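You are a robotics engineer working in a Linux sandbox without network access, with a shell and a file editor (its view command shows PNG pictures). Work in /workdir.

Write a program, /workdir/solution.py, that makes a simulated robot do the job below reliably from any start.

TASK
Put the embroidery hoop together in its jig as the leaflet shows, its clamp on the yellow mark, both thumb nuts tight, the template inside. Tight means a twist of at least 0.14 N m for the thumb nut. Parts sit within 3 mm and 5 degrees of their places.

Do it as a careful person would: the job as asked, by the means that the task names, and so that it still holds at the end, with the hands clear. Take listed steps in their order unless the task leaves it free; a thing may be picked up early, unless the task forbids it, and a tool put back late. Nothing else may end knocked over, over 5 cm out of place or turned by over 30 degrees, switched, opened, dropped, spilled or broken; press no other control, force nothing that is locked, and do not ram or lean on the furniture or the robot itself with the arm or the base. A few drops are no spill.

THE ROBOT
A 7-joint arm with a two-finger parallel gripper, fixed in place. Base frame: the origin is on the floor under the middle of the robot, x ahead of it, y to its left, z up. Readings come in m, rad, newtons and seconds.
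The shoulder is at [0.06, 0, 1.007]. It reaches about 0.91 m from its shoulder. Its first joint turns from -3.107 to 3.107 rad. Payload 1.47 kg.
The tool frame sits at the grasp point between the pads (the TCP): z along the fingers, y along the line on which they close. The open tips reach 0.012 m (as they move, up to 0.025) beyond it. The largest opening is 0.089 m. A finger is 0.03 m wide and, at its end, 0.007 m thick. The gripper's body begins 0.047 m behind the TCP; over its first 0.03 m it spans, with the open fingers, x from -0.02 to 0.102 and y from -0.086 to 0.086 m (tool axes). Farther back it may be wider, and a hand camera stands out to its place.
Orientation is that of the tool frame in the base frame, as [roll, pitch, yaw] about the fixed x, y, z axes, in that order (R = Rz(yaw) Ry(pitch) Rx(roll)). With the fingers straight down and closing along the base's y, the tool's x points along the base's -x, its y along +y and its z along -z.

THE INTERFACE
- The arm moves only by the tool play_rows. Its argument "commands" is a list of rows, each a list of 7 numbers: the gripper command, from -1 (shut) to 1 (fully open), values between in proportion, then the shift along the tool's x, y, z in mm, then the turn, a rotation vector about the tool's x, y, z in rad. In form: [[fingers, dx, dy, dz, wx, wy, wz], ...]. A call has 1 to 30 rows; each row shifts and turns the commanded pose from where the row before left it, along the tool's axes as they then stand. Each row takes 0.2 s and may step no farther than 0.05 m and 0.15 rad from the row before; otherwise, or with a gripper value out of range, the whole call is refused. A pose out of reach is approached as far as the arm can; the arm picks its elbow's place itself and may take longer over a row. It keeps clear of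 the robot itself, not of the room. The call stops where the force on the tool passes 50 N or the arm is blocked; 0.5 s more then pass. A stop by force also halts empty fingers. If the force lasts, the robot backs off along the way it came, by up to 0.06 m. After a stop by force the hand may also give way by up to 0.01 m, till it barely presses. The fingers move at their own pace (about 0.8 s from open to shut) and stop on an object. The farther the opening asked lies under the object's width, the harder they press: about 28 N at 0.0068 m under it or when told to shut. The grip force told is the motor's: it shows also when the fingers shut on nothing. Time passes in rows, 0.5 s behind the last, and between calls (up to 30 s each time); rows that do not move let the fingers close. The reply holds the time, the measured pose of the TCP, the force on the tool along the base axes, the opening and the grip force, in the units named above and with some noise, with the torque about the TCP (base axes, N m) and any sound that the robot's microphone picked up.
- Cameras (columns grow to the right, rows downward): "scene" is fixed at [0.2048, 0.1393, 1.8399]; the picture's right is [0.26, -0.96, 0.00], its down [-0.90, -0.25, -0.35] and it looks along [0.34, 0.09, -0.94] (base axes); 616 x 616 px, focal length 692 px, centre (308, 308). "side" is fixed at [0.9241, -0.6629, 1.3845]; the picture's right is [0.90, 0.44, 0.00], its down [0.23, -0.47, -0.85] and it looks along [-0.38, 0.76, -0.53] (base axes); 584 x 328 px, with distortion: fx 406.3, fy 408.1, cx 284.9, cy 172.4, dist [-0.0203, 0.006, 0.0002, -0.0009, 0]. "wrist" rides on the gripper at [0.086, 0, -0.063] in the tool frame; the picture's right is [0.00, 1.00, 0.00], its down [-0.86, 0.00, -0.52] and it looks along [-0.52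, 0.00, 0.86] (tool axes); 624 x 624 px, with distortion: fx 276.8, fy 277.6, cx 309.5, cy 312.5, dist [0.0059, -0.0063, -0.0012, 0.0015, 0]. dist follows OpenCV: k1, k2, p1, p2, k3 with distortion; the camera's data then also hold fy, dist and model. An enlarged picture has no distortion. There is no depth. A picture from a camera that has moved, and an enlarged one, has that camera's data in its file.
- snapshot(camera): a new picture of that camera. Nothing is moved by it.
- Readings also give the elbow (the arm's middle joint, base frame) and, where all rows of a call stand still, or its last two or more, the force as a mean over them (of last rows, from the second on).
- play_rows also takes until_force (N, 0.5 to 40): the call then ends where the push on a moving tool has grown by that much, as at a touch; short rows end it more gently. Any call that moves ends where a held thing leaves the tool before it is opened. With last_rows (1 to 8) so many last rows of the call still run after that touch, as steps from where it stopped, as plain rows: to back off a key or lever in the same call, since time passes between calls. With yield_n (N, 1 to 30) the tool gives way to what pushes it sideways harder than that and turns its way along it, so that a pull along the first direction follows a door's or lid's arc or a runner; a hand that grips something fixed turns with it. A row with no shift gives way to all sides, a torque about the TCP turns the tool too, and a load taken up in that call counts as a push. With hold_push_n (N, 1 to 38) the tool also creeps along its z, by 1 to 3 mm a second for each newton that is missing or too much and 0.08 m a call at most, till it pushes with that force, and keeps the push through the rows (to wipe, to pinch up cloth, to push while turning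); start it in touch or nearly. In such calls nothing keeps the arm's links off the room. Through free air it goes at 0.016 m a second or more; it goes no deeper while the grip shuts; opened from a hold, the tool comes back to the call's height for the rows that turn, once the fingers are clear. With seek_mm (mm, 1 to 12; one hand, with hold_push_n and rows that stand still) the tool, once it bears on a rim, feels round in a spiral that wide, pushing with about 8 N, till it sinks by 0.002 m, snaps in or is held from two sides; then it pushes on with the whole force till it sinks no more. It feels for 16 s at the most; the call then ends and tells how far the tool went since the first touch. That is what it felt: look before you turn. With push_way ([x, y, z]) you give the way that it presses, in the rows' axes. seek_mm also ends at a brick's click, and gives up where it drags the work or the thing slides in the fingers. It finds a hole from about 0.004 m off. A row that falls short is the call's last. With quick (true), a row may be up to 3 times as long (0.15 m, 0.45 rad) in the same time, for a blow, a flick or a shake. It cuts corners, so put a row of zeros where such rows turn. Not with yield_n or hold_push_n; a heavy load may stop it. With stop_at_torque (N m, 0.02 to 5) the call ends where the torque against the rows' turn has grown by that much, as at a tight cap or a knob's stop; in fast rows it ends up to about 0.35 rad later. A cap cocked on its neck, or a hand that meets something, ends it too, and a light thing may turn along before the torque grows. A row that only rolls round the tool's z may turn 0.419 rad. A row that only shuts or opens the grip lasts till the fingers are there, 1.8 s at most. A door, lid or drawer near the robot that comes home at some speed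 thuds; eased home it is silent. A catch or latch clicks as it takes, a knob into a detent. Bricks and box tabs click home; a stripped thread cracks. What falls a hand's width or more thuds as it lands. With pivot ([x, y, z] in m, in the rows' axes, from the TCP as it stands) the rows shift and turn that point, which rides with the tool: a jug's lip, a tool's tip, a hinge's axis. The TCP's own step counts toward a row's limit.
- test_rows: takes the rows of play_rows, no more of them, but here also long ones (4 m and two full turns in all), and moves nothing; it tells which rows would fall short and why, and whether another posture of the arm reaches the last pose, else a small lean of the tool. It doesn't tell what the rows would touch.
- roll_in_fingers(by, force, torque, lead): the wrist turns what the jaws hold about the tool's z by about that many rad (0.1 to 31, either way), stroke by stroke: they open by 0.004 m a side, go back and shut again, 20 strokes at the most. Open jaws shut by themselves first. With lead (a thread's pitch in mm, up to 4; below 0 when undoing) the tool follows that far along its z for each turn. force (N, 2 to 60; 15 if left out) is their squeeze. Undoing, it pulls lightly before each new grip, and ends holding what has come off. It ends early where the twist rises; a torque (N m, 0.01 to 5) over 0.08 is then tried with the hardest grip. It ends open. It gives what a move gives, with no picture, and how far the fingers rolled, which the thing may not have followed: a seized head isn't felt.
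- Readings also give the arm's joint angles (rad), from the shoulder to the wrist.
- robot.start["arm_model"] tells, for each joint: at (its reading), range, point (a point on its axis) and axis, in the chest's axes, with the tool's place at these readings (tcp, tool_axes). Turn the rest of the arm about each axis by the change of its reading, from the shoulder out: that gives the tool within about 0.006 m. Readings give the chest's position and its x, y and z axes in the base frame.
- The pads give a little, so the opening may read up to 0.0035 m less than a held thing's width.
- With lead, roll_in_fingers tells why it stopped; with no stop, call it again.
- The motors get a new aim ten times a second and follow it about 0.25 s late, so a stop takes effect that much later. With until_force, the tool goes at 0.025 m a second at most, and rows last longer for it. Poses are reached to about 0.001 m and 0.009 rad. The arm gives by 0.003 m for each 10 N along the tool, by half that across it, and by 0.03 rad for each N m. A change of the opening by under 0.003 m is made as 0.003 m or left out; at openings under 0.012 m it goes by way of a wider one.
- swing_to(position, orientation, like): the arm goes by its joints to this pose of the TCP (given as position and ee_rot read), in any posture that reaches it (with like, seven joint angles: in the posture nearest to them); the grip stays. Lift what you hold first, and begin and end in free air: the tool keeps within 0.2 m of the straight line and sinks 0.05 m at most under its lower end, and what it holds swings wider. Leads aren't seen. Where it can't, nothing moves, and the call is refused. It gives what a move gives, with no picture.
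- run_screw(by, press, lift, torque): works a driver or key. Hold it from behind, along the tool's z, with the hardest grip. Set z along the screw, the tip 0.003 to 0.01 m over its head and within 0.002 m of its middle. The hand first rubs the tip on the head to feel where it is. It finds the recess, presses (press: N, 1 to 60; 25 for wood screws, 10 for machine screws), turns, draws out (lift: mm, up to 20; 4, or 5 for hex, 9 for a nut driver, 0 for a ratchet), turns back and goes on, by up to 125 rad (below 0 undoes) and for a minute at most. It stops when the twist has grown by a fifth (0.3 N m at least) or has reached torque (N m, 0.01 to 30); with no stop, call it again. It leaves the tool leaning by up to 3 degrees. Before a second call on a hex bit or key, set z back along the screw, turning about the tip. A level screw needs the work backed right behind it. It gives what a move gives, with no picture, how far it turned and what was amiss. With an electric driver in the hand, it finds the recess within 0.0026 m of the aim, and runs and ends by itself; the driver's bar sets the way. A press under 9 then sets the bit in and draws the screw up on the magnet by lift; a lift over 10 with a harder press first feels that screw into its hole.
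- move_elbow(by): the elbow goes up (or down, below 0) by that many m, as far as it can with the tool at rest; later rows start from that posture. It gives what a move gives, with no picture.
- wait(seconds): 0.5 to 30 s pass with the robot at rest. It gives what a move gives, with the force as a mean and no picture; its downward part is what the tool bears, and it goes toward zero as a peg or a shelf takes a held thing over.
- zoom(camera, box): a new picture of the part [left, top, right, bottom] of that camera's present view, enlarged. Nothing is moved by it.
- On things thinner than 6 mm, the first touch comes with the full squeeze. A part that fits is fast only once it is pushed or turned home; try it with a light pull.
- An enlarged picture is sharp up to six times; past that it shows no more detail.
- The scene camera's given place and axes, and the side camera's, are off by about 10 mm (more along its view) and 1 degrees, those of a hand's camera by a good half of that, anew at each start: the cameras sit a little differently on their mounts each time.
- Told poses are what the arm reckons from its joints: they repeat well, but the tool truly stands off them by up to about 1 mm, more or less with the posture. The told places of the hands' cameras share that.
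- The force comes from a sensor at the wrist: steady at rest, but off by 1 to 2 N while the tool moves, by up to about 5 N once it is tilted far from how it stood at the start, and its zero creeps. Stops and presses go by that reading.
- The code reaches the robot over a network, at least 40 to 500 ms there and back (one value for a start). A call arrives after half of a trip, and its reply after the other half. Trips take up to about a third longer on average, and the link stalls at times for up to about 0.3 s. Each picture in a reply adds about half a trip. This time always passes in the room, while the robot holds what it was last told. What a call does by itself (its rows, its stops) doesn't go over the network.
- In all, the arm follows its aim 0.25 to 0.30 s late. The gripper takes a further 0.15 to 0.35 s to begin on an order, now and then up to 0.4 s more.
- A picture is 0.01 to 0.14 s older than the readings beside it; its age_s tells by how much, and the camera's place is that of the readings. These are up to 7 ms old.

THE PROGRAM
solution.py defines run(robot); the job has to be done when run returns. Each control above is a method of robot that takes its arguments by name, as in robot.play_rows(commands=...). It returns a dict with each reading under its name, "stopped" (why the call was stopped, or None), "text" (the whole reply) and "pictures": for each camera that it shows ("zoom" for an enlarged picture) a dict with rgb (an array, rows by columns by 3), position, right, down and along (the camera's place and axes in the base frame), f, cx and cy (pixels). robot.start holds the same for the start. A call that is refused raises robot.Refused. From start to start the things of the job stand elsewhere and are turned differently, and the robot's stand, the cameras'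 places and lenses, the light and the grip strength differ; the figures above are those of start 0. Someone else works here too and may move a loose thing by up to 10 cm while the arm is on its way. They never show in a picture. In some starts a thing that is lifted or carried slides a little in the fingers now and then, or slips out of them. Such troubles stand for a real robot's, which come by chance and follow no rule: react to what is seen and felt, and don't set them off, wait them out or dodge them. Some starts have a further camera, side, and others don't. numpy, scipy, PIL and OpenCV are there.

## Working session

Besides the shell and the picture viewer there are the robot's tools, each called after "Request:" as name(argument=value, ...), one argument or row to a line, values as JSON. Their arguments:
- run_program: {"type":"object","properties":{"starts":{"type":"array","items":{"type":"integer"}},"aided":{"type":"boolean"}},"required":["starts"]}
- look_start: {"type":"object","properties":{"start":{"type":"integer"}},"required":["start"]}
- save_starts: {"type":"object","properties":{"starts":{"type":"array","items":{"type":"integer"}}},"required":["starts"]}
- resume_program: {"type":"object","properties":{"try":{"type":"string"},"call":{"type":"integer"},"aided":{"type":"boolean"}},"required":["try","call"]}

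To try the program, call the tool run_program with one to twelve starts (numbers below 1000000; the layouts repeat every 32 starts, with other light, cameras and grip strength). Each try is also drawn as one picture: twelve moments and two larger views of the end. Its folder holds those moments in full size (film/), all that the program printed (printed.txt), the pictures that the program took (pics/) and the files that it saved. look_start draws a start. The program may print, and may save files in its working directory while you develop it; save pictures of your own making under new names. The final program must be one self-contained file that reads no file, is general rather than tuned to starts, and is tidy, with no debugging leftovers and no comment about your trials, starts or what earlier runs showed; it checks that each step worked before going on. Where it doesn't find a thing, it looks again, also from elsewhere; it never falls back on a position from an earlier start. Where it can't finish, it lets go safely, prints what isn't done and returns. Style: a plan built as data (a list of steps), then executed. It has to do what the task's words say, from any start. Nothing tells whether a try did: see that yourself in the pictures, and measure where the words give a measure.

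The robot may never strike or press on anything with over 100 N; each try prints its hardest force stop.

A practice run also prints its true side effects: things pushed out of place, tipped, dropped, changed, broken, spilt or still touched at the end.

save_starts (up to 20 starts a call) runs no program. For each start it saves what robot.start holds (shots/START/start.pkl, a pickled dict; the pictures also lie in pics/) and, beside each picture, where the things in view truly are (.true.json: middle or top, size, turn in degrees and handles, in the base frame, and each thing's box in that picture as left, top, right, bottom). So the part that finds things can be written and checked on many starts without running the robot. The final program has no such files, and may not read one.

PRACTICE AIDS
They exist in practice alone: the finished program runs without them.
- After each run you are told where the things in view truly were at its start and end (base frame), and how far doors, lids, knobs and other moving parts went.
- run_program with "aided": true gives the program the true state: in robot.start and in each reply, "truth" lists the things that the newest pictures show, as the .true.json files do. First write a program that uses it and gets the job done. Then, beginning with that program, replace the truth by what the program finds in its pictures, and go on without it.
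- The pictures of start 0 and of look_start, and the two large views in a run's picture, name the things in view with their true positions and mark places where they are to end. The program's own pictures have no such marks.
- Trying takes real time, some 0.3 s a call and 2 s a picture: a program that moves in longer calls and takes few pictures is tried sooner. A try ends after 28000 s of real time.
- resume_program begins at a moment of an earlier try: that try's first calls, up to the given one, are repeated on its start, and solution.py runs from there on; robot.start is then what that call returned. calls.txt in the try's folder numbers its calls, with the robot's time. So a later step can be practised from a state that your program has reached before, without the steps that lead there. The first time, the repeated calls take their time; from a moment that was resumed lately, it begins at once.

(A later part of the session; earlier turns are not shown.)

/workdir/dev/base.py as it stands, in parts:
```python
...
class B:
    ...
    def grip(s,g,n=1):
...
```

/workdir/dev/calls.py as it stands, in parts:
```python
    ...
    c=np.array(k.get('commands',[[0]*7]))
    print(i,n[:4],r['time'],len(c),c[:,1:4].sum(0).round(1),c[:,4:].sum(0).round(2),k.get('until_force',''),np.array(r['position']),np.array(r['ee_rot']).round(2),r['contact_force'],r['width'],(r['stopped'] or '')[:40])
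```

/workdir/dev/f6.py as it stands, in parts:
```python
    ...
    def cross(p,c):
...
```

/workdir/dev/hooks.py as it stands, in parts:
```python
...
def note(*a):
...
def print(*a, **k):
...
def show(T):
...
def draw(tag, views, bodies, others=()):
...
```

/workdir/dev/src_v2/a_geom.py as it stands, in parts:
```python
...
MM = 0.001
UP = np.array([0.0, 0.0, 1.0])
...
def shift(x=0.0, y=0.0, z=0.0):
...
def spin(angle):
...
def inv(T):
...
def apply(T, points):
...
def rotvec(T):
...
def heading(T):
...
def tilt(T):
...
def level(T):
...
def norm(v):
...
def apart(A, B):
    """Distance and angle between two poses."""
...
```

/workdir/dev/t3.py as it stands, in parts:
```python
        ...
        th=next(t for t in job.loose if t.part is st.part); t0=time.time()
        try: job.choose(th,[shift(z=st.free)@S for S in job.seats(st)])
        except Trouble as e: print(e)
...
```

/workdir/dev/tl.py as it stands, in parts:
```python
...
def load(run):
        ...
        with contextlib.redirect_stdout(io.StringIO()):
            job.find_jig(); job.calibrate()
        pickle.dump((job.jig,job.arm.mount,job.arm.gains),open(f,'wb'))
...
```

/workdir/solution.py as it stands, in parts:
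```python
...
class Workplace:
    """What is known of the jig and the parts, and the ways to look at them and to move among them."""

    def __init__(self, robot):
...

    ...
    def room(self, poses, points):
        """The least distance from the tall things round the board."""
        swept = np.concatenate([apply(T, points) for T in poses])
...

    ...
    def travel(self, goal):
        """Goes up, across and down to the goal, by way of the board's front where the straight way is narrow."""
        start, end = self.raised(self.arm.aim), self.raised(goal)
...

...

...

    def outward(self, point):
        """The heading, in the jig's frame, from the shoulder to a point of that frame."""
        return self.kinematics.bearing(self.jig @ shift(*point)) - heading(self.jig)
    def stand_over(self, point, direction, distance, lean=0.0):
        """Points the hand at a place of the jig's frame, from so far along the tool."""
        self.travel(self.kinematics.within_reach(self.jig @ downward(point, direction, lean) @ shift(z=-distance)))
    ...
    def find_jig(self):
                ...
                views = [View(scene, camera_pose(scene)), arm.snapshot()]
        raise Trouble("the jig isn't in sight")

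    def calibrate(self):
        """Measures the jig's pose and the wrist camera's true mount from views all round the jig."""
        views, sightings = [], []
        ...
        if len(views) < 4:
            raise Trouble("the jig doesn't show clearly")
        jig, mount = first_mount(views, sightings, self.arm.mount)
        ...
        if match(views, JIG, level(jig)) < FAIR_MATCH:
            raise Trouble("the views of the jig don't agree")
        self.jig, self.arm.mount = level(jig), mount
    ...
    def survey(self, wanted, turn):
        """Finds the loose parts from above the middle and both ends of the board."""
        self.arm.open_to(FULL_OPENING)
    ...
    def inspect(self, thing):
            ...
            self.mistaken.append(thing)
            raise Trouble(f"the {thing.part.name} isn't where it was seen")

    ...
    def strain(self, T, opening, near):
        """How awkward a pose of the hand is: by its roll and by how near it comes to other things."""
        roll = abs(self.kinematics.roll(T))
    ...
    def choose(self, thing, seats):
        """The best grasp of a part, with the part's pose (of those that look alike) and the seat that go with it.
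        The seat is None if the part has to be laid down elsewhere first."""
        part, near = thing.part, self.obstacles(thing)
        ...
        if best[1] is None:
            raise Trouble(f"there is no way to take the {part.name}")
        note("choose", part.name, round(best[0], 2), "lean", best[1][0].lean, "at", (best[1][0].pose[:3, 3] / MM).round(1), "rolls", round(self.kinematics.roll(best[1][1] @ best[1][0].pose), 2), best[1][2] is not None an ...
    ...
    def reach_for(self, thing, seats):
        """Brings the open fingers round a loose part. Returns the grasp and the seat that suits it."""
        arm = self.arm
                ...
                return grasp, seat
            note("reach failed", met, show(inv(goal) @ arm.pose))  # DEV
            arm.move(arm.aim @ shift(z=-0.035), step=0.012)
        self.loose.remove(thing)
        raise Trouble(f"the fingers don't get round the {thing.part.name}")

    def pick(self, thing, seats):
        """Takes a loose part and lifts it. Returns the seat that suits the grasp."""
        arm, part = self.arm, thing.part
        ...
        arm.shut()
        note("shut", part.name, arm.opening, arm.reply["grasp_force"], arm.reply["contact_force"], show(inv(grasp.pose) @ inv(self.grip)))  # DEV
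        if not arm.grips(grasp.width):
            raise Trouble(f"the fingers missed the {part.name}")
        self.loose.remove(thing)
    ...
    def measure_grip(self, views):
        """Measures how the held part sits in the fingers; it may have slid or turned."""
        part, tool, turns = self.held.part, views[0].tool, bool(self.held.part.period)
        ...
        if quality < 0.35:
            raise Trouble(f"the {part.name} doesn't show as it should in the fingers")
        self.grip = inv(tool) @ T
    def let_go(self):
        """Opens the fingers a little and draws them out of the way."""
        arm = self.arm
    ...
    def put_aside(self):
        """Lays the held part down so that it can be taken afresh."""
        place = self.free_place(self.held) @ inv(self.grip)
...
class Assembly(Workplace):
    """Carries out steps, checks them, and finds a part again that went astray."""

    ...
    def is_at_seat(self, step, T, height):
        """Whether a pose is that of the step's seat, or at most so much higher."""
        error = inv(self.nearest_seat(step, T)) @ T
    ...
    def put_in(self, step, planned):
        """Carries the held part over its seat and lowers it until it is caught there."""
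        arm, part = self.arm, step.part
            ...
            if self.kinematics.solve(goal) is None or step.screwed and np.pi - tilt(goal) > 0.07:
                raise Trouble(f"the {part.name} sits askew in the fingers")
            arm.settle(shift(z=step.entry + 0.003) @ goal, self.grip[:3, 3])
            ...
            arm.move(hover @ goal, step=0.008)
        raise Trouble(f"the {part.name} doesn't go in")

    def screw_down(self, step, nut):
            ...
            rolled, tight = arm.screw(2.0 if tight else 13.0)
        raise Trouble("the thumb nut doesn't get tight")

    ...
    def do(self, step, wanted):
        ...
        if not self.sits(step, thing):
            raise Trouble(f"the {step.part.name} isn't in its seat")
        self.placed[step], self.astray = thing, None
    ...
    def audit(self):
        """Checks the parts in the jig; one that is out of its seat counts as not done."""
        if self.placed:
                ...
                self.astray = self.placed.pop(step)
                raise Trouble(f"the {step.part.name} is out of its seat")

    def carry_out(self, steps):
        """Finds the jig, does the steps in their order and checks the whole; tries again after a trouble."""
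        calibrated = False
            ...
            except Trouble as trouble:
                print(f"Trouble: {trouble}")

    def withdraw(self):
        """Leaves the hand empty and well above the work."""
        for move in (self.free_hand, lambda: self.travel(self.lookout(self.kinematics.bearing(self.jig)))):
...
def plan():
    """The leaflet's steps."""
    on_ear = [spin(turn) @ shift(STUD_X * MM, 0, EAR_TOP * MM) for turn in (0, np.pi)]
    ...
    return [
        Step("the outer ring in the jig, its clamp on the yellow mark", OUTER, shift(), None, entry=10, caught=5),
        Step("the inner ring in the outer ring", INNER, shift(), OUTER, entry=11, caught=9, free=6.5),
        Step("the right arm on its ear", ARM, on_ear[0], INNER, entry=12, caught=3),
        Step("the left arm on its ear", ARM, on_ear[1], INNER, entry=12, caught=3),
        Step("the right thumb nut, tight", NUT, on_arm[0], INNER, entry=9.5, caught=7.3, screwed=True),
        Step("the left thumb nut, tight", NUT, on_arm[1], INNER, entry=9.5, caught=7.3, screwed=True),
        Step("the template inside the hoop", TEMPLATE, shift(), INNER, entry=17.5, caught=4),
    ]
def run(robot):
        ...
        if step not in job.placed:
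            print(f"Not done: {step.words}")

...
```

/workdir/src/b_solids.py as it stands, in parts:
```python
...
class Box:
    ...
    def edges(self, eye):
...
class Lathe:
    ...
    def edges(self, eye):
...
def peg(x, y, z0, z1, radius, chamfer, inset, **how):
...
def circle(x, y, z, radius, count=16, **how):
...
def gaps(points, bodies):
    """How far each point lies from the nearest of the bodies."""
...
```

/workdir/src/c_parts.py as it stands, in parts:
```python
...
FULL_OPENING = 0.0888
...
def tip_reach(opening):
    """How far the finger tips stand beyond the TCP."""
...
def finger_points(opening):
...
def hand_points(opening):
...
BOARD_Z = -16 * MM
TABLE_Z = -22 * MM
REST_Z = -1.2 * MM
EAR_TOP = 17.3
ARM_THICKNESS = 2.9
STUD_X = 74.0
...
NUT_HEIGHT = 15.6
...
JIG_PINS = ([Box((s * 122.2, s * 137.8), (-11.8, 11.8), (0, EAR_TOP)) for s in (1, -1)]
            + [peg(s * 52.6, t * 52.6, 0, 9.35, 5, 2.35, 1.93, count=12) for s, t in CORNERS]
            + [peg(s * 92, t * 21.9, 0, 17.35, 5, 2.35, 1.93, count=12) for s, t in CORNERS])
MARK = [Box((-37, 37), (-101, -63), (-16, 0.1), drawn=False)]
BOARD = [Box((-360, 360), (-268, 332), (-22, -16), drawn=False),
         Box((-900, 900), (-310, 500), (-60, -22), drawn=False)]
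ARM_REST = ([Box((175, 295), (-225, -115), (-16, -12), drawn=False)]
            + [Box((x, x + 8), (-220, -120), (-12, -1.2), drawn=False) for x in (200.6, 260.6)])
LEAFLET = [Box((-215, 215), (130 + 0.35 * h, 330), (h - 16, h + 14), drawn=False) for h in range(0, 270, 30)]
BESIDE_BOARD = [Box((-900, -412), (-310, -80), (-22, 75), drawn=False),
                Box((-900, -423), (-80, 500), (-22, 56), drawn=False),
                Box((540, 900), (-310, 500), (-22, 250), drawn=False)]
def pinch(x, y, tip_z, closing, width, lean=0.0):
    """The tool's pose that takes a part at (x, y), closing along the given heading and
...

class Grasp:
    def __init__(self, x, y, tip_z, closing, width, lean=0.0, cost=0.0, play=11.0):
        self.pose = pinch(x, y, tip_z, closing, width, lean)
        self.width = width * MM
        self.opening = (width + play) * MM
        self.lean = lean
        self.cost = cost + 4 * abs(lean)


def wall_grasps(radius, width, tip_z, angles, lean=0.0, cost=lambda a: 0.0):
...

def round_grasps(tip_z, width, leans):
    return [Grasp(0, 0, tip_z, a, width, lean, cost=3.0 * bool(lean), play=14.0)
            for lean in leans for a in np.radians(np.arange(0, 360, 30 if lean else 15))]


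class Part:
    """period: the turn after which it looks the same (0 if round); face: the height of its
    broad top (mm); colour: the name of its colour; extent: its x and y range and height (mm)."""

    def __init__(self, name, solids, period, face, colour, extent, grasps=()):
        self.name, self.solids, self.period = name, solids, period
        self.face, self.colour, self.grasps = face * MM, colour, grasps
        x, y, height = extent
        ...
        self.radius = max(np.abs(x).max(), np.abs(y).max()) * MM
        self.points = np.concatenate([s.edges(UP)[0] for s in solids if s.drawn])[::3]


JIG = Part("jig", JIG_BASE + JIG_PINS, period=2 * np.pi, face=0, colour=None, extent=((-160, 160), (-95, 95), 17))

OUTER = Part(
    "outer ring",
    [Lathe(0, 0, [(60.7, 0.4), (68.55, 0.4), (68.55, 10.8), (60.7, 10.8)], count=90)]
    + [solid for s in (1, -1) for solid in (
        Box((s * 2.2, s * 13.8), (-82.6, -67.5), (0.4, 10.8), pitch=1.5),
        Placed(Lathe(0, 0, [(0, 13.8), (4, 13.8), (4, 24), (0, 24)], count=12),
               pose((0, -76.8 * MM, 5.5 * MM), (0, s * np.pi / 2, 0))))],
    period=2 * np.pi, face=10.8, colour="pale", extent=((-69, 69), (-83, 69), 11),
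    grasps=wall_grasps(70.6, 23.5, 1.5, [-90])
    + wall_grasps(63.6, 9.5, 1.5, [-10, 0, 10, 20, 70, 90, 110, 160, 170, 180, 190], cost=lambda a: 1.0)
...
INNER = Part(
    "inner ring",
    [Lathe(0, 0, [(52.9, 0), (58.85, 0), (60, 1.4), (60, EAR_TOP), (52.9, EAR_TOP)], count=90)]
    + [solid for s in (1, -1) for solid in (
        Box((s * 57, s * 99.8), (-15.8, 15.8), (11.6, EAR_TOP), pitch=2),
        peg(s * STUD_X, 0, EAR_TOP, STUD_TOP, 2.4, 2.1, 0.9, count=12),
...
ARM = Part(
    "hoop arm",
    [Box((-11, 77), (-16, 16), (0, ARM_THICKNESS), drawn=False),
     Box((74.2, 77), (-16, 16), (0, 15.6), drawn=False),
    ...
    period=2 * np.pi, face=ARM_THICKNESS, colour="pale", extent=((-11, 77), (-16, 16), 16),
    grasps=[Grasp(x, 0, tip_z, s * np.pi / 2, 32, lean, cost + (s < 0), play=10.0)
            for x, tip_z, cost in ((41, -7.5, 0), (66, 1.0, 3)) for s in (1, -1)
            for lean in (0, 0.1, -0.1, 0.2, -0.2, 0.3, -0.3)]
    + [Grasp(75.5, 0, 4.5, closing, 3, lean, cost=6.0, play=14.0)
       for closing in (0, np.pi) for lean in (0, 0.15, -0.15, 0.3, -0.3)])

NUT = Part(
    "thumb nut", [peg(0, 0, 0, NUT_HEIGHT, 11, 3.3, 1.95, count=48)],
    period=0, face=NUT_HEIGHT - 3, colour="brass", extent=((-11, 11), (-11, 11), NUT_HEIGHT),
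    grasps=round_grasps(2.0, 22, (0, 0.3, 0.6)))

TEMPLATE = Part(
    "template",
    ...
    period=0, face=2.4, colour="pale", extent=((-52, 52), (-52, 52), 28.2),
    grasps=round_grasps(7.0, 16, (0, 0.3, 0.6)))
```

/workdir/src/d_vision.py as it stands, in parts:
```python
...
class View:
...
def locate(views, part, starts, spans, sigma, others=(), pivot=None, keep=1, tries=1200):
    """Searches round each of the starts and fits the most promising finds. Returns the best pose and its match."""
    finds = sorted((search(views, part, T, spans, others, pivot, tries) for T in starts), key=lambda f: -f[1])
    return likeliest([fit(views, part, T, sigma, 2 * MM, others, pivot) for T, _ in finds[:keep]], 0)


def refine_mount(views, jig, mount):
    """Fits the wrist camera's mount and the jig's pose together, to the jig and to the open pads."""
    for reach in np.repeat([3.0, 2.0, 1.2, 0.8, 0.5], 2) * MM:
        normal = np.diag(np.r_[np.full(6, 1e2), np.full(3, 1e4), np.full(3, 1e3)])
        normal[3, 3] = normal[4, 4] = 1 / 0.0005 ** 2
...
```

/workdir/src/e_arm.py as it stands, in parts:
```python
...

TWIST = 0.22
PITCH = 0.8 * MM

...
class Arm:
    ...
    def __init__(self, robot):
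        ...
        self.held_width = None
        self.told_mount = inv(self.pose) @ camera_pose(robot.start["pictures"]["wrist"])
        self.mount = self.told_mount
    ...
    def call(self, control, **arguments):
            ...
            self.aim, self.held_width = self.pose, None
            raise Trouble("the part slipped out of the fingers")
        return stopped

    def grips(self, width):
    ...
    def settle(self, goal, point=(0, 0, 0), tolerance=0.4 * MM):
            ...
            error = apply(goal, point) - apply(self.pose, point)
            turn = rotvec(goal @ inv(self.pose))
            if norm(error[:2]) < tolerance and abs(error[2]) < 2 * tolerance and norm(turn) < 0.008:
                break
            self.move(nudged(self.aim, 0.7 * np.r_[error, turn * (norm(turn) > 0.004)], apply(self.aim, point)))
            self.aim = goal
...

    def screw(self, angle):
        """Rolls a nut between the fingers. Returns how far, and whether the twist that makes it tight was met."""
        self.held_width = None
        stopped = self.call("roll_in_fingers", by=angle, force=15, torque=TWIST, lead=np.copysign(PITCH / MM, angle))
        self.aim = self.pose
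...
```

```bash
cd /workdir && python - <<'E'
import re
def sub(f,a,b,n=1):
    s=open(f).read(); assert s.count(a)>=1,(f,a); open(f,'w').write(s.replace(a,b) if n==0 else s.replace(a,b,n))
f='src/e_arm.py'
sub(f,'''TWIST = 0.22
PITCH''','''PITCH''')
sub(f,'''            raise Trouble("the part slipped out of the fingers")
        return stopped
''','''            raise Trouble("the part slipped in the fingers")
        if "out of reach" in self.reply["text"]:
            self.aim = self.pose
            raise Trouble("a pose is out of reach")
        return stopped
''')
sub(f,'''            turn = rotvec(goal @ inv(self.pose))
            if norm''','''            turn = rotvec(goal @ inv(self.pose))
            if norm(error) > 5 * MM:
                raise Trouble("something hinders the hand")
            if norm''')
sub(f,'''    def screw(self, angle):
        """Rolls a nut between the fingers. Returns how far, and whether the twist that makes it tight was met."""
        self.held_width = None
        stopped = self.call("roll_in_fingers", by=angle, force=15, torque=TWIST, lead=np.copysign(PITCH / MM, angle))''',
'''    def screw(self, angle, twist):
        """Rolls a nut between the fingers. Returns how far, and whether the twist was met."""
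        self.held_width = None
        stopped = self.call("roll_in_fingers", by=angle, force=15, torque=twist, lead=PITCH / MM)''')

f='src/d_vision.py'
sub(f,'''    finds = sorted((search(views, part, T, spans, others, pivot, tries) for T in starts), key=lambda f: -f[1])
    return likeliest([fit(views, part, T, sigma, 2 * MM, others, pivot) for T, _ in finds[:keep]], 0)
''','''    finds = sorted((search(views, part, T, spans, others, pivot, tries) for T in starts), key=lambda f: -f[1])
    T, quality = likeliest([fit(views, part, T, sigma, 2 * MM, others, pivot) for T, _ in finds[:keep]], 0)
    if part is OUTER:
        turned, clearness = turned_to_clamp(views, T, others)
        if clearness > 0.4 and apart(turned, T)[1] > 0.02:
            return likeliest([(T, quality), fit(views, part, turned, sigma, 1.5 * MM, others, pivot)], 0)
    return T, quality
''')

f='src/c_parts.py'
sub(f,'''class Grasp:
    def __init__(self, x, y, tip_z, closing, width, lean=0.0, cost=0.0, play=11.0):
        self.pose = pinch(x, y, tip_z, closing, width, lean)
        self.width = width * MM
        self.opening = (width + play) * MM
        self.lean = lean
        self.cost = cost + 4 * abs(lean)
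''','''class Grasp:
    """lying: the part's pose, if it doesn't lie upright. direct: whether the part can be put in from this grasp."""

    def __init__(self, x, y, tip_z, closing, width, lean=0.0, cost=0.0, play=11.0, lying=np.eye(4), direct=True):
        self.pose = inv(lying) @ pinch(x, y, tip_z, closing, width, lean)
        self.width = width * MM
        self.opening = (width + play) * MM
        self.cost, self.direct = cost + 4 * abs(lean), direct
''')
sub(f,'''def round_grasps(tip_z, width, leans):
    return [Grasp(0, 0, tip_z, a, width, lean, cost=3.0 * bool(lean), play=14.0)
            for lean in leans for a in np.radians(np.arange(0, 360, 30 if lean else 15))]
''','''def round_grasps(tip_z, width, lean=0.0, aside=0.0, closings=range(0, 360, 15), **how):
    """Grasps across a round part, with the fingers' middle so far aside of it."""
    return [Grasp(-aside * np.sin(a), aside * np.cos(a), tip_z, a, width, lean, **{"play": 14.0, **how})
            for a in np.radians(closings)]


def nut_grasps():
    """An upright nut is taken squarely if there is room; a fallen one so that it can be turned toward upright."""
    on_side = pose((0, NUT_HEIGHT / 2 * MM, 11 * MM), (np.pi / 2, 0, 0))
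    on_top = pose((0, 0, NUT_HEIGHT * MM), (np.pi, 0, 0))
    grasps = round_grasps(2.0, 22) + round_grasps(2.0, 22, cost=3, play=7.0) + round_grasps(6.0, 22, cost=5, play=7.0)
    for lean, aside in ((0.3, 0), (0, 6), (0, -6), (0.3, -5), (0.6, -6), (0, 10), (0, -10)):
        grasps += round_grasps(2.0, 22, lean, aside, cost=6 + abs(aside) / 3, play=8.0, direct=False)
    for lean, aside in itertools.product((0.35, 0.0), (0, 6, -6)):
        for closing, side in ((0, -1), (180, 1)):
            grasps += round_grasps(3.0, 22, side * lean, aside, [closing], cost=6 - 12 * lean + abs(aside) / 2,
                                   play=10.0, lying=on_side, direct=False)
    for lean in (0.55, 0.35):
        grasps += round_grasps(1.5, 22, -lean, 8 * lean, cost=8 - 12 * lean, play=10.0, lying=on_top, direct=False)
    return grasps
''')
sub(f,'''    broad top (mm); colour: the name of its colour; extent: its x and y range and height (mm)."""

    def __init__(self, name, solids, period, face, colour, extent, grasps=()):
        self.name, self.solids, self.period = name, solids, period
''','''    broad top (mm); colour: the name of its colour; extent: its x and y range and height (mm);
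    postures: the turns about the vertical and about its x after which it may be mistaken for itself."""

    def __init__(self, name, solids, period, face, colour, extent, grasps=(), postures=((0, 0),)):
        self.name, self.solids, self.period, self.postures = name, solids, period, postures
''')
sub(f,'''        self.points = np.concatenate([s.edges(UP)[0] for s in solids if s.drawn])[::3]
''','''        self.points = np.concatenate([s.edges(UP)[0] for s in solids if s.drawn])[::3]

    def resting(self, axes, middle, floor):
        """The pose with the axes of the given one that rests on a level, its middle over a point."""
        T = pose(turn=axes[:3, :3]) @ shift(*-self.middle)
        return shift(*middle[:2], floor - apply(T, self.corners)[:, 2].min()) @ T

    def unspun(self, T, like):
        """A round part's pose with its x level if it lies on its side, else near that of another pose."""
        if self.period:
            return T
        x, y, _ = (np.cross(UP, T[:3, 2]) if abs(T[2, 2]) < 0.6 else like[:3, 0]) @ T[:3, :3]
        return T @ spin(np.arctan2(y, x))
''')
sub(f,'''    grasps=[Grasp(x, 0, tip_z, s * np.pi / 2, 32, lean, cost + (s < 0), play=10.0)
            for x, tip_z, cost in ((41, -7.5, 0), (66, 1.0, 3)) for s in (1, -1)
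            for lean in (0, 0.1, -0.1, 0.2, -0.2, 0.3, -0.3)]
    + [Grasp(75.5, 0, 4.5, closing, 3, lean, cost=6.0, play=14.0)
       for closing in (0, np.pi) for lean in (0, 0.15, -0.15, 0.3, -0.3)])
''','''    postures=((0, 0), (np.pi, 0)),
    grasps=[Grasp(x, 0, tip_z, s * np.pi / 2, 32, lean, cost + (s < 0), play=10.0)
            for x, tip_z, cost in ((41, -7.5, 0), (66, 1.0, 3), (44, -3, 4), (56, -3, 4), (20, -3, 6), (4, -3, 8))
            for s in (1, -1) for lean in (0, 0.1, -0.1, 0.2, -0.2, 0.3, -0.3)]
    + [Grasp(75.5, y, tip_z, closing, 3, lean, cost=6.0 + abs(y) / 5 + tip_z - 4.5, play=14.0)
       for y in (0, 10, -10) for tip_z in (4.5, 8) for closing in (0, np.pi) for lean in (0, 0.15, -0.15, 0.3, -0.3)])
''')
sub(f,'''    "thumb nut", [peg(0, 0, 0, NUT_HEIGHT, 11, 3.3, 1.95, count=48)],
    period=0, face=NUT_HEIGHT - 3, colour="brass", extent=((-11, 11), (-11, 11), NUT_HEIGHT),
    grasps=round_grasps(2.0, 22, (0, 0.3, 0.6)))''','''    "thumb nut", [peg(0, 0, 0, NUT_HEIGHT, 11, 3.3, 1.95, count=48), circle(0, 0, 0, 2.6, face=-UP)],
    period=0, face=NUT_HEIGHT - 3, colour="brass", extent=((-11, 11), (-11, 11), NUT_HEIGHT),
    postures=[(0, 0), (0, np.pi)] + [(a, np.pi / 2) for a in np.arange(12) * np.pi / 6], grasps=nut_grasps())''')
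sub(f,'''    grasps=round_grasps(7.0, 16, (0, 0.3, 0.6)))''','''    grasps=[grasp for lean in (0, 0.3, 0.6) for tip_z in (7.0, 15.0)
            for grasp in round_grasps(tip_z, 16, lean, cost=3 * bool(lean) + (tip_z - 7) / 2)])''')
E
cat > src/f_job.py <<'E'


# ---------------------------------------------------------------- the workplace

JIG_HEIGHT = 0.762
CARRY_HEIGHT = 0.05
LOOK_BACK = 0.06
MOST_ROLL = 2.6
SURE_MATCH = 0.8
FAIR_MATCH = 0.55
FLAT = (0.01, 0.1 * MM, 0.001, 0.2)
LEANING = (0.01, 0.005, 0.2, 0.2)


class Thing:
    def __init__(self, part, T):
        self.part, self.pose = part, T
        self.home, self.failed = None, []

    @property
    def body(self):
        return self.part.solids, self.pose

    @property
    def middle(self):
        return apply(self.pose, self.part.middle)

    @property
    def corners(self):
        return apply(self.pose, self.part.corners)

    def coincides(self, other):
        return (norm(self.middle - other.middle) < 0.015 and self.part is other.part
                or np.median(gaps(apply(self.pose, self.part.points), [other.body])) < 0.001)


class Workplace:
    """What is known of the jig and the parts, and the ways to look at them and to move among them.
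    A part is loose, held, placed, or astray while it is unsure where it lies."""

    def __init__(self, robot):
        self.arm = Arm(robot)
        self.kinematics = self.arm.kinematics
        self.jig = None
        self.loose, self.placed, self.mistaken = [], {}, []
        self.held = self.grip = self.astray = None

    def things(self, without=None):
        return [t for t in self.loose + list(self.placed.values()) if t is not without]

    def bodies(self, without=None):
        return [(JIG.solids, self.jig)] + [t.body for t in self.things(without)]

    def obstacles(self, without=None):
        return self.bodies(without) + [(BOARD + ARM_REST, self.jig)]

    def lose_track(self, thing):
        self.loose = [t for t in self.loose if t is not thing]
        self.astray = thing

    # ------------------------------------------------------------ getting about

    def moving_points(self):
        points = hand_points(self.arm.opening)
        return points if self.held is None else np.r_[points, apply(self.grip, self.held.part.corners)]

    def room(self, poses, points):
        """The least distance from the tall things round the board."""
        swept = np.concatenate([apply(T, points) for T in poses])
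        return gaps(swept, [(LEAFLET + BESIDE_BOARD, self.jig)]).min()

    def lack_of_height(self, T):
        return max(0.0, self.jig[2, 3] + CARRY_HEIGHT - apply(T, self.moving_points())[:, 2].min())

    def raised(self, T):
        return self.kinematics.within_reach(shift(z=self.lack_of_height(T)) @ T)

    def in_front(self, T):
        x, y, z = apply(inv(self.jig), T[:3, 3])
        drawn = apply(self.jig, (np.clip(x, -0.2, 0.3), min(y, -0.05), z))
        return self.kinematics.within_reach(pose(drawn, T[:3, :3]))

    def rise(self, way):
        """Comes up to the height for carrying, at first slowly along the given way."""
        arm = self.arm
        if self.lack_of_height(arm.aim) > 3 * MM:
            arm.move(self.kinematics.within_reach(shift(*way) @ arm.aim), step=0.007)
            arm.move(self.raised(arm.aim), step=0.018)

    def travel(self, goal):
        """Goes up, across and down to the goal, by way of the board's front where the straight way is narrow."""
        start, end = self.raised(self.arm.aim), self.raised(goal)
        ways = [[start, *first, *second, end]
                for first in ([], [self.in_front(start)]) for second in ([], [self.in_front(end)])]
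        points = self.moving_points()

        def clearance(way):
            poses = [between(A, B, share, self.kinematics.turn(A, B))
                     for A, B in zip(way, way[1:]) for share in np.linspace(0, 1, 12)]
            return min(self.room(poses, points), 0.03)

        for T in max(ways, key=clearance) + [goal]:
            if max(apart(self.arm.aim, T)) > 1e-4:
                self.arm.move(T, self.kinematics.turn(self.arm.aim, T), 0.045 if self.held is None else 0.03)

    def outward(self, point):
        """The heading, in the jig's frame, from the shoulder to a point of that frame."""
        return self.kinematics.bearing(self.jig @ shift(*point)) - heading(self.jig)

    def stand_over(self, point, direction, distance, lean=0.0):
        """Points the hand at a place of the jig's frame, from so far along the tool."""
        self.travel(self.kinematics.within_reach(self.jig @ downward(point, direction, lean) @ shift(z=-distance)))

    def look_at(self, point, direction, distance, lean=0.0):
        self.stand_over(point, direction, distance, lean)
        self.arm.rest()
        return self.arm.snapshot()

    def pictures_of(self, points):
        self.arm.rest()
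        return [self.arm.snapshot(), self.arm.zoom(points)]

    def lookout(self, bearing):
        x, y, _ = self.kinematics.shoulder + apply(spin(bearing), (0.42, 0, 0))
        return downward((x, y, JIG_HEIGHT + 0.33), bearing)

    # ------------------------------------------------------------ finding the jig

    def find_jig(self):
        """Brings the hand high over the jig. Returns the jig's rough pose."""
        arm, start = self.arm, self.arm.robot.start["pictures"]
        views = [View(p, camera_pose(p)) for name, p in start.items() if name != "wrist"]
        views.append(arm.wrist_view(start["wrist"]))
        for bearing in (0.0, 0.7, -0.7, None):
            jig, quality = likeliest([spot_jig(view, JIG_HEIGHT) for view in views], 0)
            if quality > 0.5:
                arm.swing(self.lookout(self.kinematics.bearing(jig)))
                return level(jig)
            if bearing is not None:
                arm.swing(self.lookout(bearing))
                scene = arm.robot.snapshot(camera="scene")["pictures"]["scene"]
                views = [View(scene, camera_pose(scene)), arm.snapshot()]
        raise Trouble("the jig isn't in sight")

    def calibrate(self):
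        """Measures the jig's pose and the wrist camera's true mount from views all round the jig."""
        views, sightings = [], []
        for direction, distance, lean in ((0, 0.17, 0), (0.3, 0.11, 0.35), (1.57, 0.12, 0), (1.57, 0.15, 0.3),
                                          (2.85, 0.11, 0.35), (3.14, 0.17, 0)):
            view = self.look_at((0, -0.02, 0), direction, distance, lean)
            jig, quality = spot_jig(view, self.jig[2, 3])
            if quality > 0.45:
                views.append(view)
                sightings.append(jig)
        if len(views) < 4:
            raise Trouble("the jig doesn't show clearly")
        jig, mount = first_mount(views, sightings, self.arm.mount)
        for view in views:
            view.camera = view.tool @ mount
        jig, mount = refine_mount(views, jig, mount)
        note("jig", jig[:3, 3].round(4), np.degrees(heading(jig)).round(2), "mount", (mount[:3, 3] / MM).round(1), [round(match([v], JIG, level(jig)), 2) for v in views])  # DEV
        if match(views, JIG, level(jig)) < FAIR_MATCH:
            raise Trouble("the views of the jig don't agree")
        self.jig, self.arm.mount = level(jig), mount
        self.arm.gains = white_balance(views, self.jig)

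    # ------------------------------------------------------------ finding the parts

    def sightings(self, view, part, floor):
        """Where a view shows something like the part on a level, apart from known things of its colour."""
        fixed = {"pale": JIG_PINS + LEAFLET, "brass": MARK, "green": []}[part.colour]
        known = [t.body for t in self.things() if t.part.colour == part.colour or t.part is OUTER and part is NUT]
        return [(score, Thing(part, T)) for score, T in spot(view, part, self.jig, floor, [(fixed, self.jig)] + known)]

    def survey(self, wanted, turn, lift):
        """Finds the loose parts from above the middle and both ends of the board."""
        self.arm.open_to(FULL_OPENING)
        self.loose, missing, found = [], list(wanted), []
        for point, lean in (((0.27, -0.05, 0), 0.3), ((0, -0.15, 0), 0.1), ((-0.25, -0.06, 0), 0.2)):
            view = self.look_at(point, self.outward(point) + turn, 0.27, lean)
            for part in dict.fromkeys(wanted):
                found += self.sightings(view, part, lift + (REST_Z if part is ARM else BOARD_Z))
        found = [(score - 0.25 * sum(map(thing.coincides, self.mistaken)), thing) for score, thing in found]
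        for score, thing in sorted(found, key=lambda f: -f[0]):
            points = apply(thing.pose, thing.part.points)
            taken = any(norm(t.middle - thing.middle) < 0.02 or np.median(gaps(points, [t.body])) < 0.006
                        for t in self.loose)
            if thing.part in missing and score > 0.3 and not taken:
                missing.remove(thing.part)
                self.loose.append(thing)
                note("survey", thing.part.name, round(score, 2), show(inv(self.jig) @ thing.pose))  # DEV

    def credited(self, thing, T, quality):
        """A fit, with a lower match if the part would float, sink into something, or be another known one."""
        gap = gaps(apply(T, thing.part.points), self.obstacles(thing)).min()
        if any(map(Thing(thing.part, T).coincides, self.things(thing))):
            quality = 0.0
        return T, quality * np.interp(gap / MM, (-5, -2, 4, 10), (0.75, 1, 1, 0.8))

    def measure(self, thing, views, span=0.012):
        """Measures a lying part: as it lay, flat in one of its postures, or leaning. Returns the match."""
        part, others = thing.part, self.bodies(thing)

        def found(starts, turn, slope=0.0, keep=1):
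            spans = region((span, span, 0.05 * slope), (slope, slope, turn))
            return self.credited(thing, *locate(views, part, starts, spans, LEANING if slope else FLAT, others, keep=keep))

        def laid(T, floor, turn=0.0, tip=0.0):
            height = self.jig[2, 3] + floor
            middle = views[0].meets(apply(T, part.middle), height + part.middle[2])
            return part.resting(spin(heading(T) + turn) @ pose(turn=(tip, 0, 0)), middle, height)

        turn = 0.15 if part.period or abs(thing.pose[2, 2]) < 0.6 else 0.0
        fits = [found([thing.pose], turn)]
        if fits[0][1] < SURE_MATCH or part is NUT:
            floors = (BOARD_Z, REST_Z if part is ARM else 0.0, TABLE_Z)
            for floor in floors[:1 + 2 * (fits[0][1] < SURE_MATCH)]:
                fits.append(found([laid(thing.pose, floor, *posture) for posture in part.postures], 0.2,
                                  keep=min(3, len(part.postures))))
        best = likeliest(fits, 0.02)
        fits = [best, self.credited(thing, *fit(views, part, best[0], LEANING, 2 * MM, others))]
        if likeliest(fits)[1] < SURE_MATCH:
            starts = [best[0], thing.pose] + [laid(thing.pose, 0.005, *posture) for posture in part.postures]
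            fits.append(found(starts, 0.2, min(0.4, 0.02 / part.radius), keep=3))
        T, quality = likeliest(fits, 0.06)
        note("measure", part.name, round(quality, 2), show(inv(self.jig) @ part.unspun(T, thing.pose)), [round(f[1], 2) for f in fits], draw("measure", views, [(part.solids, T)], others))  # DEV
        if quality > FAIR_MATCH:
            thing.pose = part.unspun(T, thing.pose)
        return quality

    def inspect(self, thing):
        """Measures a loose part from where the hand is."""
        if self.measure(thing, self.pictures_of(thing.corners)) <= FAIR_MATCH:
            self.lose_track(thing)
            raise Trouble(f"the {thing.part.name} isn't where it was seen")

    def views_round(self, point, turns):
        x, y, _ = apply(inv(self.jig), point)
        middle = np.array([x, min(y, 0.04), 0.0])
        directions = self.outward(middle) + np.array(turns) * np.copysign(1, -self.kinematics.roll(self.arm.aim))
        return [self.look_at(middle + apply(spin(a), (0.03, 0, 0)), a, 0.13, -0.1) for a in directions]

    def recognise(self, thing, views):
        """Seeks a part, however it lies, under its last pose and wherever the views show its colour.
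        Returns the best find and its match."""
        part, guesses = thing.part, []
        seen = [f for view in views for floor in (BOARD_Z, 0.0, EAR_TOP * MM) for f in self.sightings(view, part, floor)]
        for _, guess in sorted(seen, key=lambda f: 1.5 * norm(f[1].middle - thing.middle) - f[0]):
            if len(guesses) < 7 and all(norm(guess.middle - other.middle) > 0.012 for other in guesses):
                guesses.append(guess)
        turns = (0, np.pi) if part is ARM else (0,)
        starts = [g.part.resting(g.pose @ spin(a), g.middle, g.pose[2, 3]) for g in guesses for a in turns]
        starts += [part.resting(level(thing.pose), thing.middle, self.jig[2, 3] + floor) for floor in (-0.008, 0.015)]
        reach, slope = min(0.025, 0.006 + part.radius / 2), min(0.35, 0.018 / part.radius)
        spans = region((reach, reach, 0.015), (slope, slope, 0.3 * bool(part.period and part is not OUTER)))
        finds = sorted((search(views, part, T, spans, self.bodies(), tries=2500) for T in starts), key=lambda f: -f[1])
        tried = []
        for T, _ in finds:
            guess = Thing(part, part.unspun(T, thing.pose))
            if len(tried) < 4 and all(max(apart(T, t.pose)) > 0.1 or apart(T, t.pose)[0] > 0.005 for t, _ in tried):
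                tried.append((guess, self.measure(guess, views, 0.005)))
                if tried[-1][1] > SURE_MATCH:
                    break
        return likeliest(tried, 0)

    def look_for(self, thing):
        """Finds a part again that fell, was moved or was left askew. Tells whether it did."""
        self.arm.open_to(FULL_OPENING)
        for turns in ((1.3, -1.3), (0.2, -2.0)):
            guess, quality = self.recognise(thing, self.views_round(thing.middle, turns))
            if quality > FAIR_MATCH:
                thing.pose = guess.pose
                return True
        return False

    # ------------------------------------------------------------ taking and leaving

    def strain(self, T, opening, near):
        """How awkward a pose of the hand is: by its roll and by how near it comes to other things."""
        roll = abs(self.kinematics.roll(T))
        if roll > MOST_ROLL or tilt(T) < 1.9:
            return np.inf
        points = hand_points(opening)
        gap = gaps(apply(T, points), near).min()
        if gap < 0.3 * MM:
            return np.inf
        fingers = finger_points(opening)
        above = gaps(apply(T, np.concatenate([fingers - back * UP for back in (0.005, 0.013, 0.026)])), near).min()
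        room = self.room([T, T @ shift(z=-LOOK_BACK)], points)
        if above < 0.3 * MM or room < 3 * MM or self.kinematics.solve(T) is None:
            return np.inf
        return (0.1 * roll ** 2 + 3 * max(0.0, roll - 2.2)
                + 0.6 * max(0.0, 3 - min(gap, above) / MM) + 0.1 * max(0.0, 25 - room / MM))

    def choose(self, thing, seats):
        """The best grasp of a part, with the part's pose (of those that look alike) and the seat that go with it.
        The seat is None if the part has to be laid down elsewhere first."""
        part, near = thing.part, self.obstacles(thing)
        alike = [thing.pose @ spin(a) for a in np.arange(0, 6.2, part.period or 7)]
        best = (np.inf, None)
        for grasp in sorted(part.grasps, key=lambda g: g.cost):
            if grasp.cost > best[0]:
                break
            taking, T = min(((self.strain(T @ grasp.pose, grasp.opening, near), T) for T in alike), key=lambda f: f[0])
            taking += grasp.cost + 4 * sum(d < 0.012 and a < 0.4 for d, a in (apart(F, T @ grasp.pose) for F in thing.failed))
            if taking < best[0]:
                options = [(self.strain(S @ grasp.pose, grasp.width + 0.008, near), S) for S in seats if grasp.direct]
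                putting, seat = min(options + [(20, None)], key=lambda f: f[0])
                if taking + putting < best[0]:
                    best = (taking + putting, (grasp, T, seat))
        if best[1] is None:
            self.lose_track(thing)
            raise Trouble(f"there is no way to take the {part.name}")
        note("choose", part.name, round(best[0], 2), show(best[1][0].pose), "rolls", round(self.kinematics.roll(best[1][1] @ best[1][0].pose), 2), best[1][2] is not None and round(self.kinematics.roll(best[1][2] @ best[1][0].pose), 2))  # DEV
        return best[1]

    def reach_for(self, thing, seats):
        """Brings the open fingers round a loose part. Returns the grasp and the seat that suits it."""
        arm = self.arm

        def still_there(tolerance):
            expected = thing.pose @ grasp.pose
            self.inspect(thing)
            tips = [apply(T, finger_points(grasp.width)) for T in (expected, thing.pose @ grasp.pose)]
            return np.linalg.norm(tips[0] - tips[1], axis=1).max() < tolerance

        for _ in range(4):
            grasp, thing.pose, seat = self.choose(thing, seats)
            self.travel(self.kinematics.within_reach(thing.pose @ grasp.pose @ shift(z=-LOOK_BACK)))
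            arm.open_to(grasp.opening)
            if not still_there(0.01) or self.strain(thing.pose @ grasp.pose, grasp.opening, self.obstacles(thing)) > 99:
                continue
            goal = thing.pose @ grasp.pose
            arm.move(self.kinematics.within_reach(goal @ shift(z=-0.035)), step=0.015)
            met = arm.feel(goal, 5, step=0.003)
            if not met and still_there(3.5 * MM):
                arm.settle(thing.pose @ grasp.pose, (0, 0, tip_reach(grasp.width)), 0.6 * MM)
                return grasp, seat
            note("reach failed", met, show(inv(goal) @ arm.pose))  # DEV
            thing.failed += [goal] * met
            self.rise(-0.025 * arm.aim[:3, 2])
        self.lose_track(thing)
        raise Trouble(f"the fingers don't get round the {thing.part.name}")

    def pick(self, thing, seats):
        """Takes a loose part and lifts it. Returns the seat that suits the grasp."""
        arm, part = self.arm, thing.part
        grasp, seat = self.reach_for(thing, seats)
        thing.home = thing.pose if thing.home is None else thing.home
        self.grip = inv(arm.pose) @ thing.pose
        self.lose_track(thing)
        arm.shut()
        note("shut", part.name, arm.opening, arm.reply["grasp_force"], arm.reply["contact_force"], show(inv(grasp.pose) @ inv(self.grip)))  # DEV
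        if not arm.grips(grasp.width):
            thing.failed.append(arm.pose)
            raise Trouble(f"the fingers missed the {part.name}")
        self.held, arm.held_width = thing, arm.opening
        self.rise(0.012 * UP)
        self.measure_grip(self.pictures_of(apply(arm.pose @ self.grip, part.corners)))
        return seat

    def measure_grip(self, views):
        """Measures how the held part sits in the fingers; it may have slid or turned."""
        part, tool = self.held.part, views[0].tool
        before = tool @ self.grip
        pivot = apply(inv(self.grip), (0, 0, tip_reach(self.arm.opening) - 0.005))
        sigma = (1 * MM, 2 * MM, 0.03, 0.03)
        fits = [fit(views, part, before, sigma, 1.5 * MM, pivot=pivot)]
        for shifts, turns in (((0.005, 0.001, 0.008), (0.03, 0.08, 0.03)), ((0.008, 0.002, 0.012), (0.2, 0.35, 0.15))):
            if likeliest(fits)[1] < 0.9:
                fits.append(locate(views, part, [before], region(shifts, turns, tool), sigma, pivot=pivot, tries=2500))
        T, quality = likeliest(fits)
        note("grip", part.name, [round(f[1], 2) for f in fits], "change", show(inv(before) @ part.unspun(T, before)), "w", self.arm.opening, draw("grip", views, [(part.solids, T)]))  # DEV
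        if quality < 0.4:
            raise Trouble(f"the {part.name} doesn't show as it should in the fingers")
        self.grip = inv(tool) @ (T if part.period else T @ spin(-heading(inv(before) @ T)))

    def let_go(self):
        """Opens the fingers a little and draws them out of the way."""
        arm = self.arm
        if self.held is not None:
            self.held.pose, self.held = arm.pose @ self.grip, None
        arm.open_to(arm.opening + 0.009)
        self.rise(-0.02 * arm.aim[:3, 2])

    def free_place(self, thing):
        """The hand's pose that lays the held part on its rest, or on a free patch of the board,
        as nearly upright as the hand can lean."""
        part, near = thing.part, self.obstacles()
        lean, limit = np.arctan2(self.grip[0, 2], -self.grip[2, 2]), 1.2 if part is INNER else 0.65
        tipped = inv(self.grip) @ pose(turn=(0, np.clip(lean, -limit, limit) - lean, 0)) @ self.grip
        places = [self.jig @ part.resting(spin(turn) @ tipped, (x, y), BOARD_Z)
                  for x in np.arange(-0.28, 0.15, 0.04) for y in (-0.15, -0.185, -0.215)
                  for turn in np.arange(0, 6.2, np.pi / 6)]

        def cost(T):
            points = apply(T @ shift(z=3 * MM), part.points)
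            free = gaps(points, self.bodies() + [(ARM_REST, self.jig)]).min()
            if free < 0.01 or apply(inv(self.jig), points)[:, 1].min() < -0.265:
                return np.inf
            above = shift(z=0.01) @ T @ inv(self.grip)
            return (self.strain(above, self.arm.opening + 0.008, near) + 100 * max(0.0, 0.035 - free)
                    + 2 * norm(above[:3, 3] - self.arm.aim[:3, 3]))

        on_rest = part is ARM and abs((inv(self.jig) @ thing.home)[2, 3] - REST_Z) < 0.6 * MM
        place = thing.home if on_rest and cost(shift(z=0.012) @ thing.home) < np.inf else min(places, key=cost)
        return place @ inv(self.grip)

    def put_aside(self):
        """Lays the held part down so that it can be taken afresh."""
        place = self.free_place(self.held)
        self.travel(self.raised(place))
        if not self.arm.feel(self.kinematics.within_reach(shift(z=0.012) @ place), 4):
            self.arm.feel(shift(z=-0.005) @ place, 4, step=1.5 * MM)
        self.let_go()
E
cat > src/g_plan.py <<'E'


# ---------------------------------------------------------------- the job

MOST_TRIES = 36
FIRM_TWIST = 0.19
LEAST_TWIST = 0.16


class Step:
    """One part to put in. seat: its place in the jig's frame; on: the part that it fits into (None: the jig);
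    play: how far it can lie aside there. Heights above the seat: where it first meets that (entry), below which
    that guides it (caught) and where it is let go (free). All in mm. screwed: whether it is then turned tight."""

    def __init__(self, words, part, seat, on, play, entry, caught, free=0.0, screwed=False):
        self.words, self.part, self.seat, self.on, self.screwed = words, part, seat, on, screwed
        self.play, self.entry, self.caught, self.free = play * MM, entry * MM, caught * MM, free * MM
        self.turns = [spin(a) for a in np.arange(0, 6.2, part.period or np.pi / 6)]


class Assembly(Workplace):
    """Carries out steps, checks them, and finds a part again that went astray."""

    def __init__(self, robot):
        super().__init__(robot)
        self.surveys = 0

    def base(self, step):
        return next((t for t in self.placed.values() if t.part is step.on), None)

    def seat(self, step):
        """The step's seat, by where the thing that it fits into was last seen."""
        base = self.base(step)
        if base is None:
            return self.jig @ step.seat
        return (pose(base.pose[:3, 3], self.jig[:3, :3]) if base.part is OUTER else base.pose) @ step.seat

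    def is_at_seat(self, step, T, height):
        """Whether a pose is that of the step's seat, or at most so much higher."""
        error = min((inv(self.seat(step) @ turn) @ T for turn in step.turns), key=lambda E: abs(heading(E)))
        x, y, z = error[:3, 3]
        return (np.hypot(x, y) < step.play + 1.2 * MM and -2 * MM < z < height
                and tilt(error) < max(0.02, 1.3 * MM / step.part.radius)
                and (not step.part.period or abs(heading(error)) < (0.05 if step.part is OUTER else 0.08)))

    def track_base(self, step, views, part_body):
        """Measures where the thing lies that the step's part fits into; what sits on that moves along."""
        base = self.base(step)
        if base is None:
            return
        T, quality = locate(views, base.part, [base.pose], region((0.004, 0.004, 0), (0, 0, 0.02)),
                            (2 * MM, 0.05 * MM, 0.0005, 0.01), self.bodies(base) + [part_body])
        note("base", round(quality, 2), show(inv(self.jig) @ T), draw("base", views, [(base.part.solids, T), part_body], self.bodies(base)))  # DEV
        if quality < 0.35:
            raise Trouble(f"the {base.part.name} doesn't show as it was left")
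        moved = shift(*T[:2, 3], base.pose[2, 3]) @ spin(heading(T)) @ inv(base.pose)
        for other, thing in self.placed.items():
            if thing is base or other.on is base.part is INNER:
                thing.pose = moved @ thing.pose

    def put_in(self, step, turn):
        """Carries the held part over its seat and lowers it until it is caught there."""
        arm, part = self.arm, step.part
        for dx, dy in ((0, 0), (0, 0), (0.8, 0), (-0.8, 0), (0, 0.8), (0, -0.8)):
            self.travel(self.raised(self.seat(step) @ turn @ inv(self.grip)))
            views = self.pictures_of(np.r_[apply(arm.pose @ self.grip, part.corners),
                                           apply(self.seat(step), part.corners)])
            self.measure_grip(views)
            self.track_base(step, views, (part.solids, arm.pose @ self.grip))
            seat = self.seat(step) @ turn
            goal = seat @ shift(dx * MM, dy * MM) @ inv(self.grip)
            if not self.suits(step, goal):
                raise Trouble(f"the {part.name} sits askew in the fingers")
            self.travel(self.raised(goal))
            above = shift(z=step.entry + 0.003) @ goal
            if not arm.feel(above, 6):
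                arm.settle(above, self.grip[:3, 3])
                note("above", show(inv(seat) @ arm.pose @ self.grip))  # DEV
                for force in (4, 8):
                    met = arm.feel(shift(z=step.free or -1.5 * MM) @ goal, force, step=1.2 * MM)
                    height = (inv(seat) @ arm.pose @ self.grip)[2, 3]
                    note("lowered", show(inv(seat) @ arm.pose @ self.grip), met, arm.reply["contact_force"], arm.reply["moment"])  # DEV
                    if not met or height < step.free + 1.2 * MM or step.screwed and height < step.caught:
                        break
                if height < step.caught:
                    return
            self.rise(0.012 * UP)
        raise Trouble(f"the {part.name} doesn't go in")

    def suits(self, step, goal):
        """Whether the hand can take that pose at the seat, as the part now sits in the fingers."""
        fingers = apply(shift(z=step.free) @ goal, finger_points(self.arm.opening))
        return (self.kinematics.solve(goal) is not None and gaps(fingers, self.obstacles()).min() > -1.5 * MM
                and self.room([goal], hand_points(self.arm.opening)) > 3 * MM
                and not (step.screwed and np.pi - tilt(goal) > 0.07))

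    def over_stud(self, step):
        """The hand's pose round a nut on its stud, closing along the jig."""
        tips = apply(self.jig @ step.seat, (0, 0, 6.5 * MM))
        return downward(tips, heading(self.jig) + np.pi / 2) @ shift(z=-tip_reach(0.022))

    def screw_down(self, step, nut):
        """Turns a nut down its stud until the twist is met twice. The fingers are centred on the stud's
        proper place before each run and at the end, which also brings the hoop back to the jig's middle."""
        arm, goal = self.arm, self.over_stud(step)
        if self.held is None:
            self.travel(self.raised(goal))
            arm.open_to(0.036)
            if arm.feel(goal, 6):
                raise Trouble("the fingers don't get round the thumb nut")
        else:
            nut.pose, self.held = arm.pose @ self.grip, None
            arm.screw(3.0, FIRM_TWIST)
        turned, stops = 0.0, 0
        for _ in range(12):
            arm.move(goal, self.kinematics.turn(arm.aim, goal), step=0.006)
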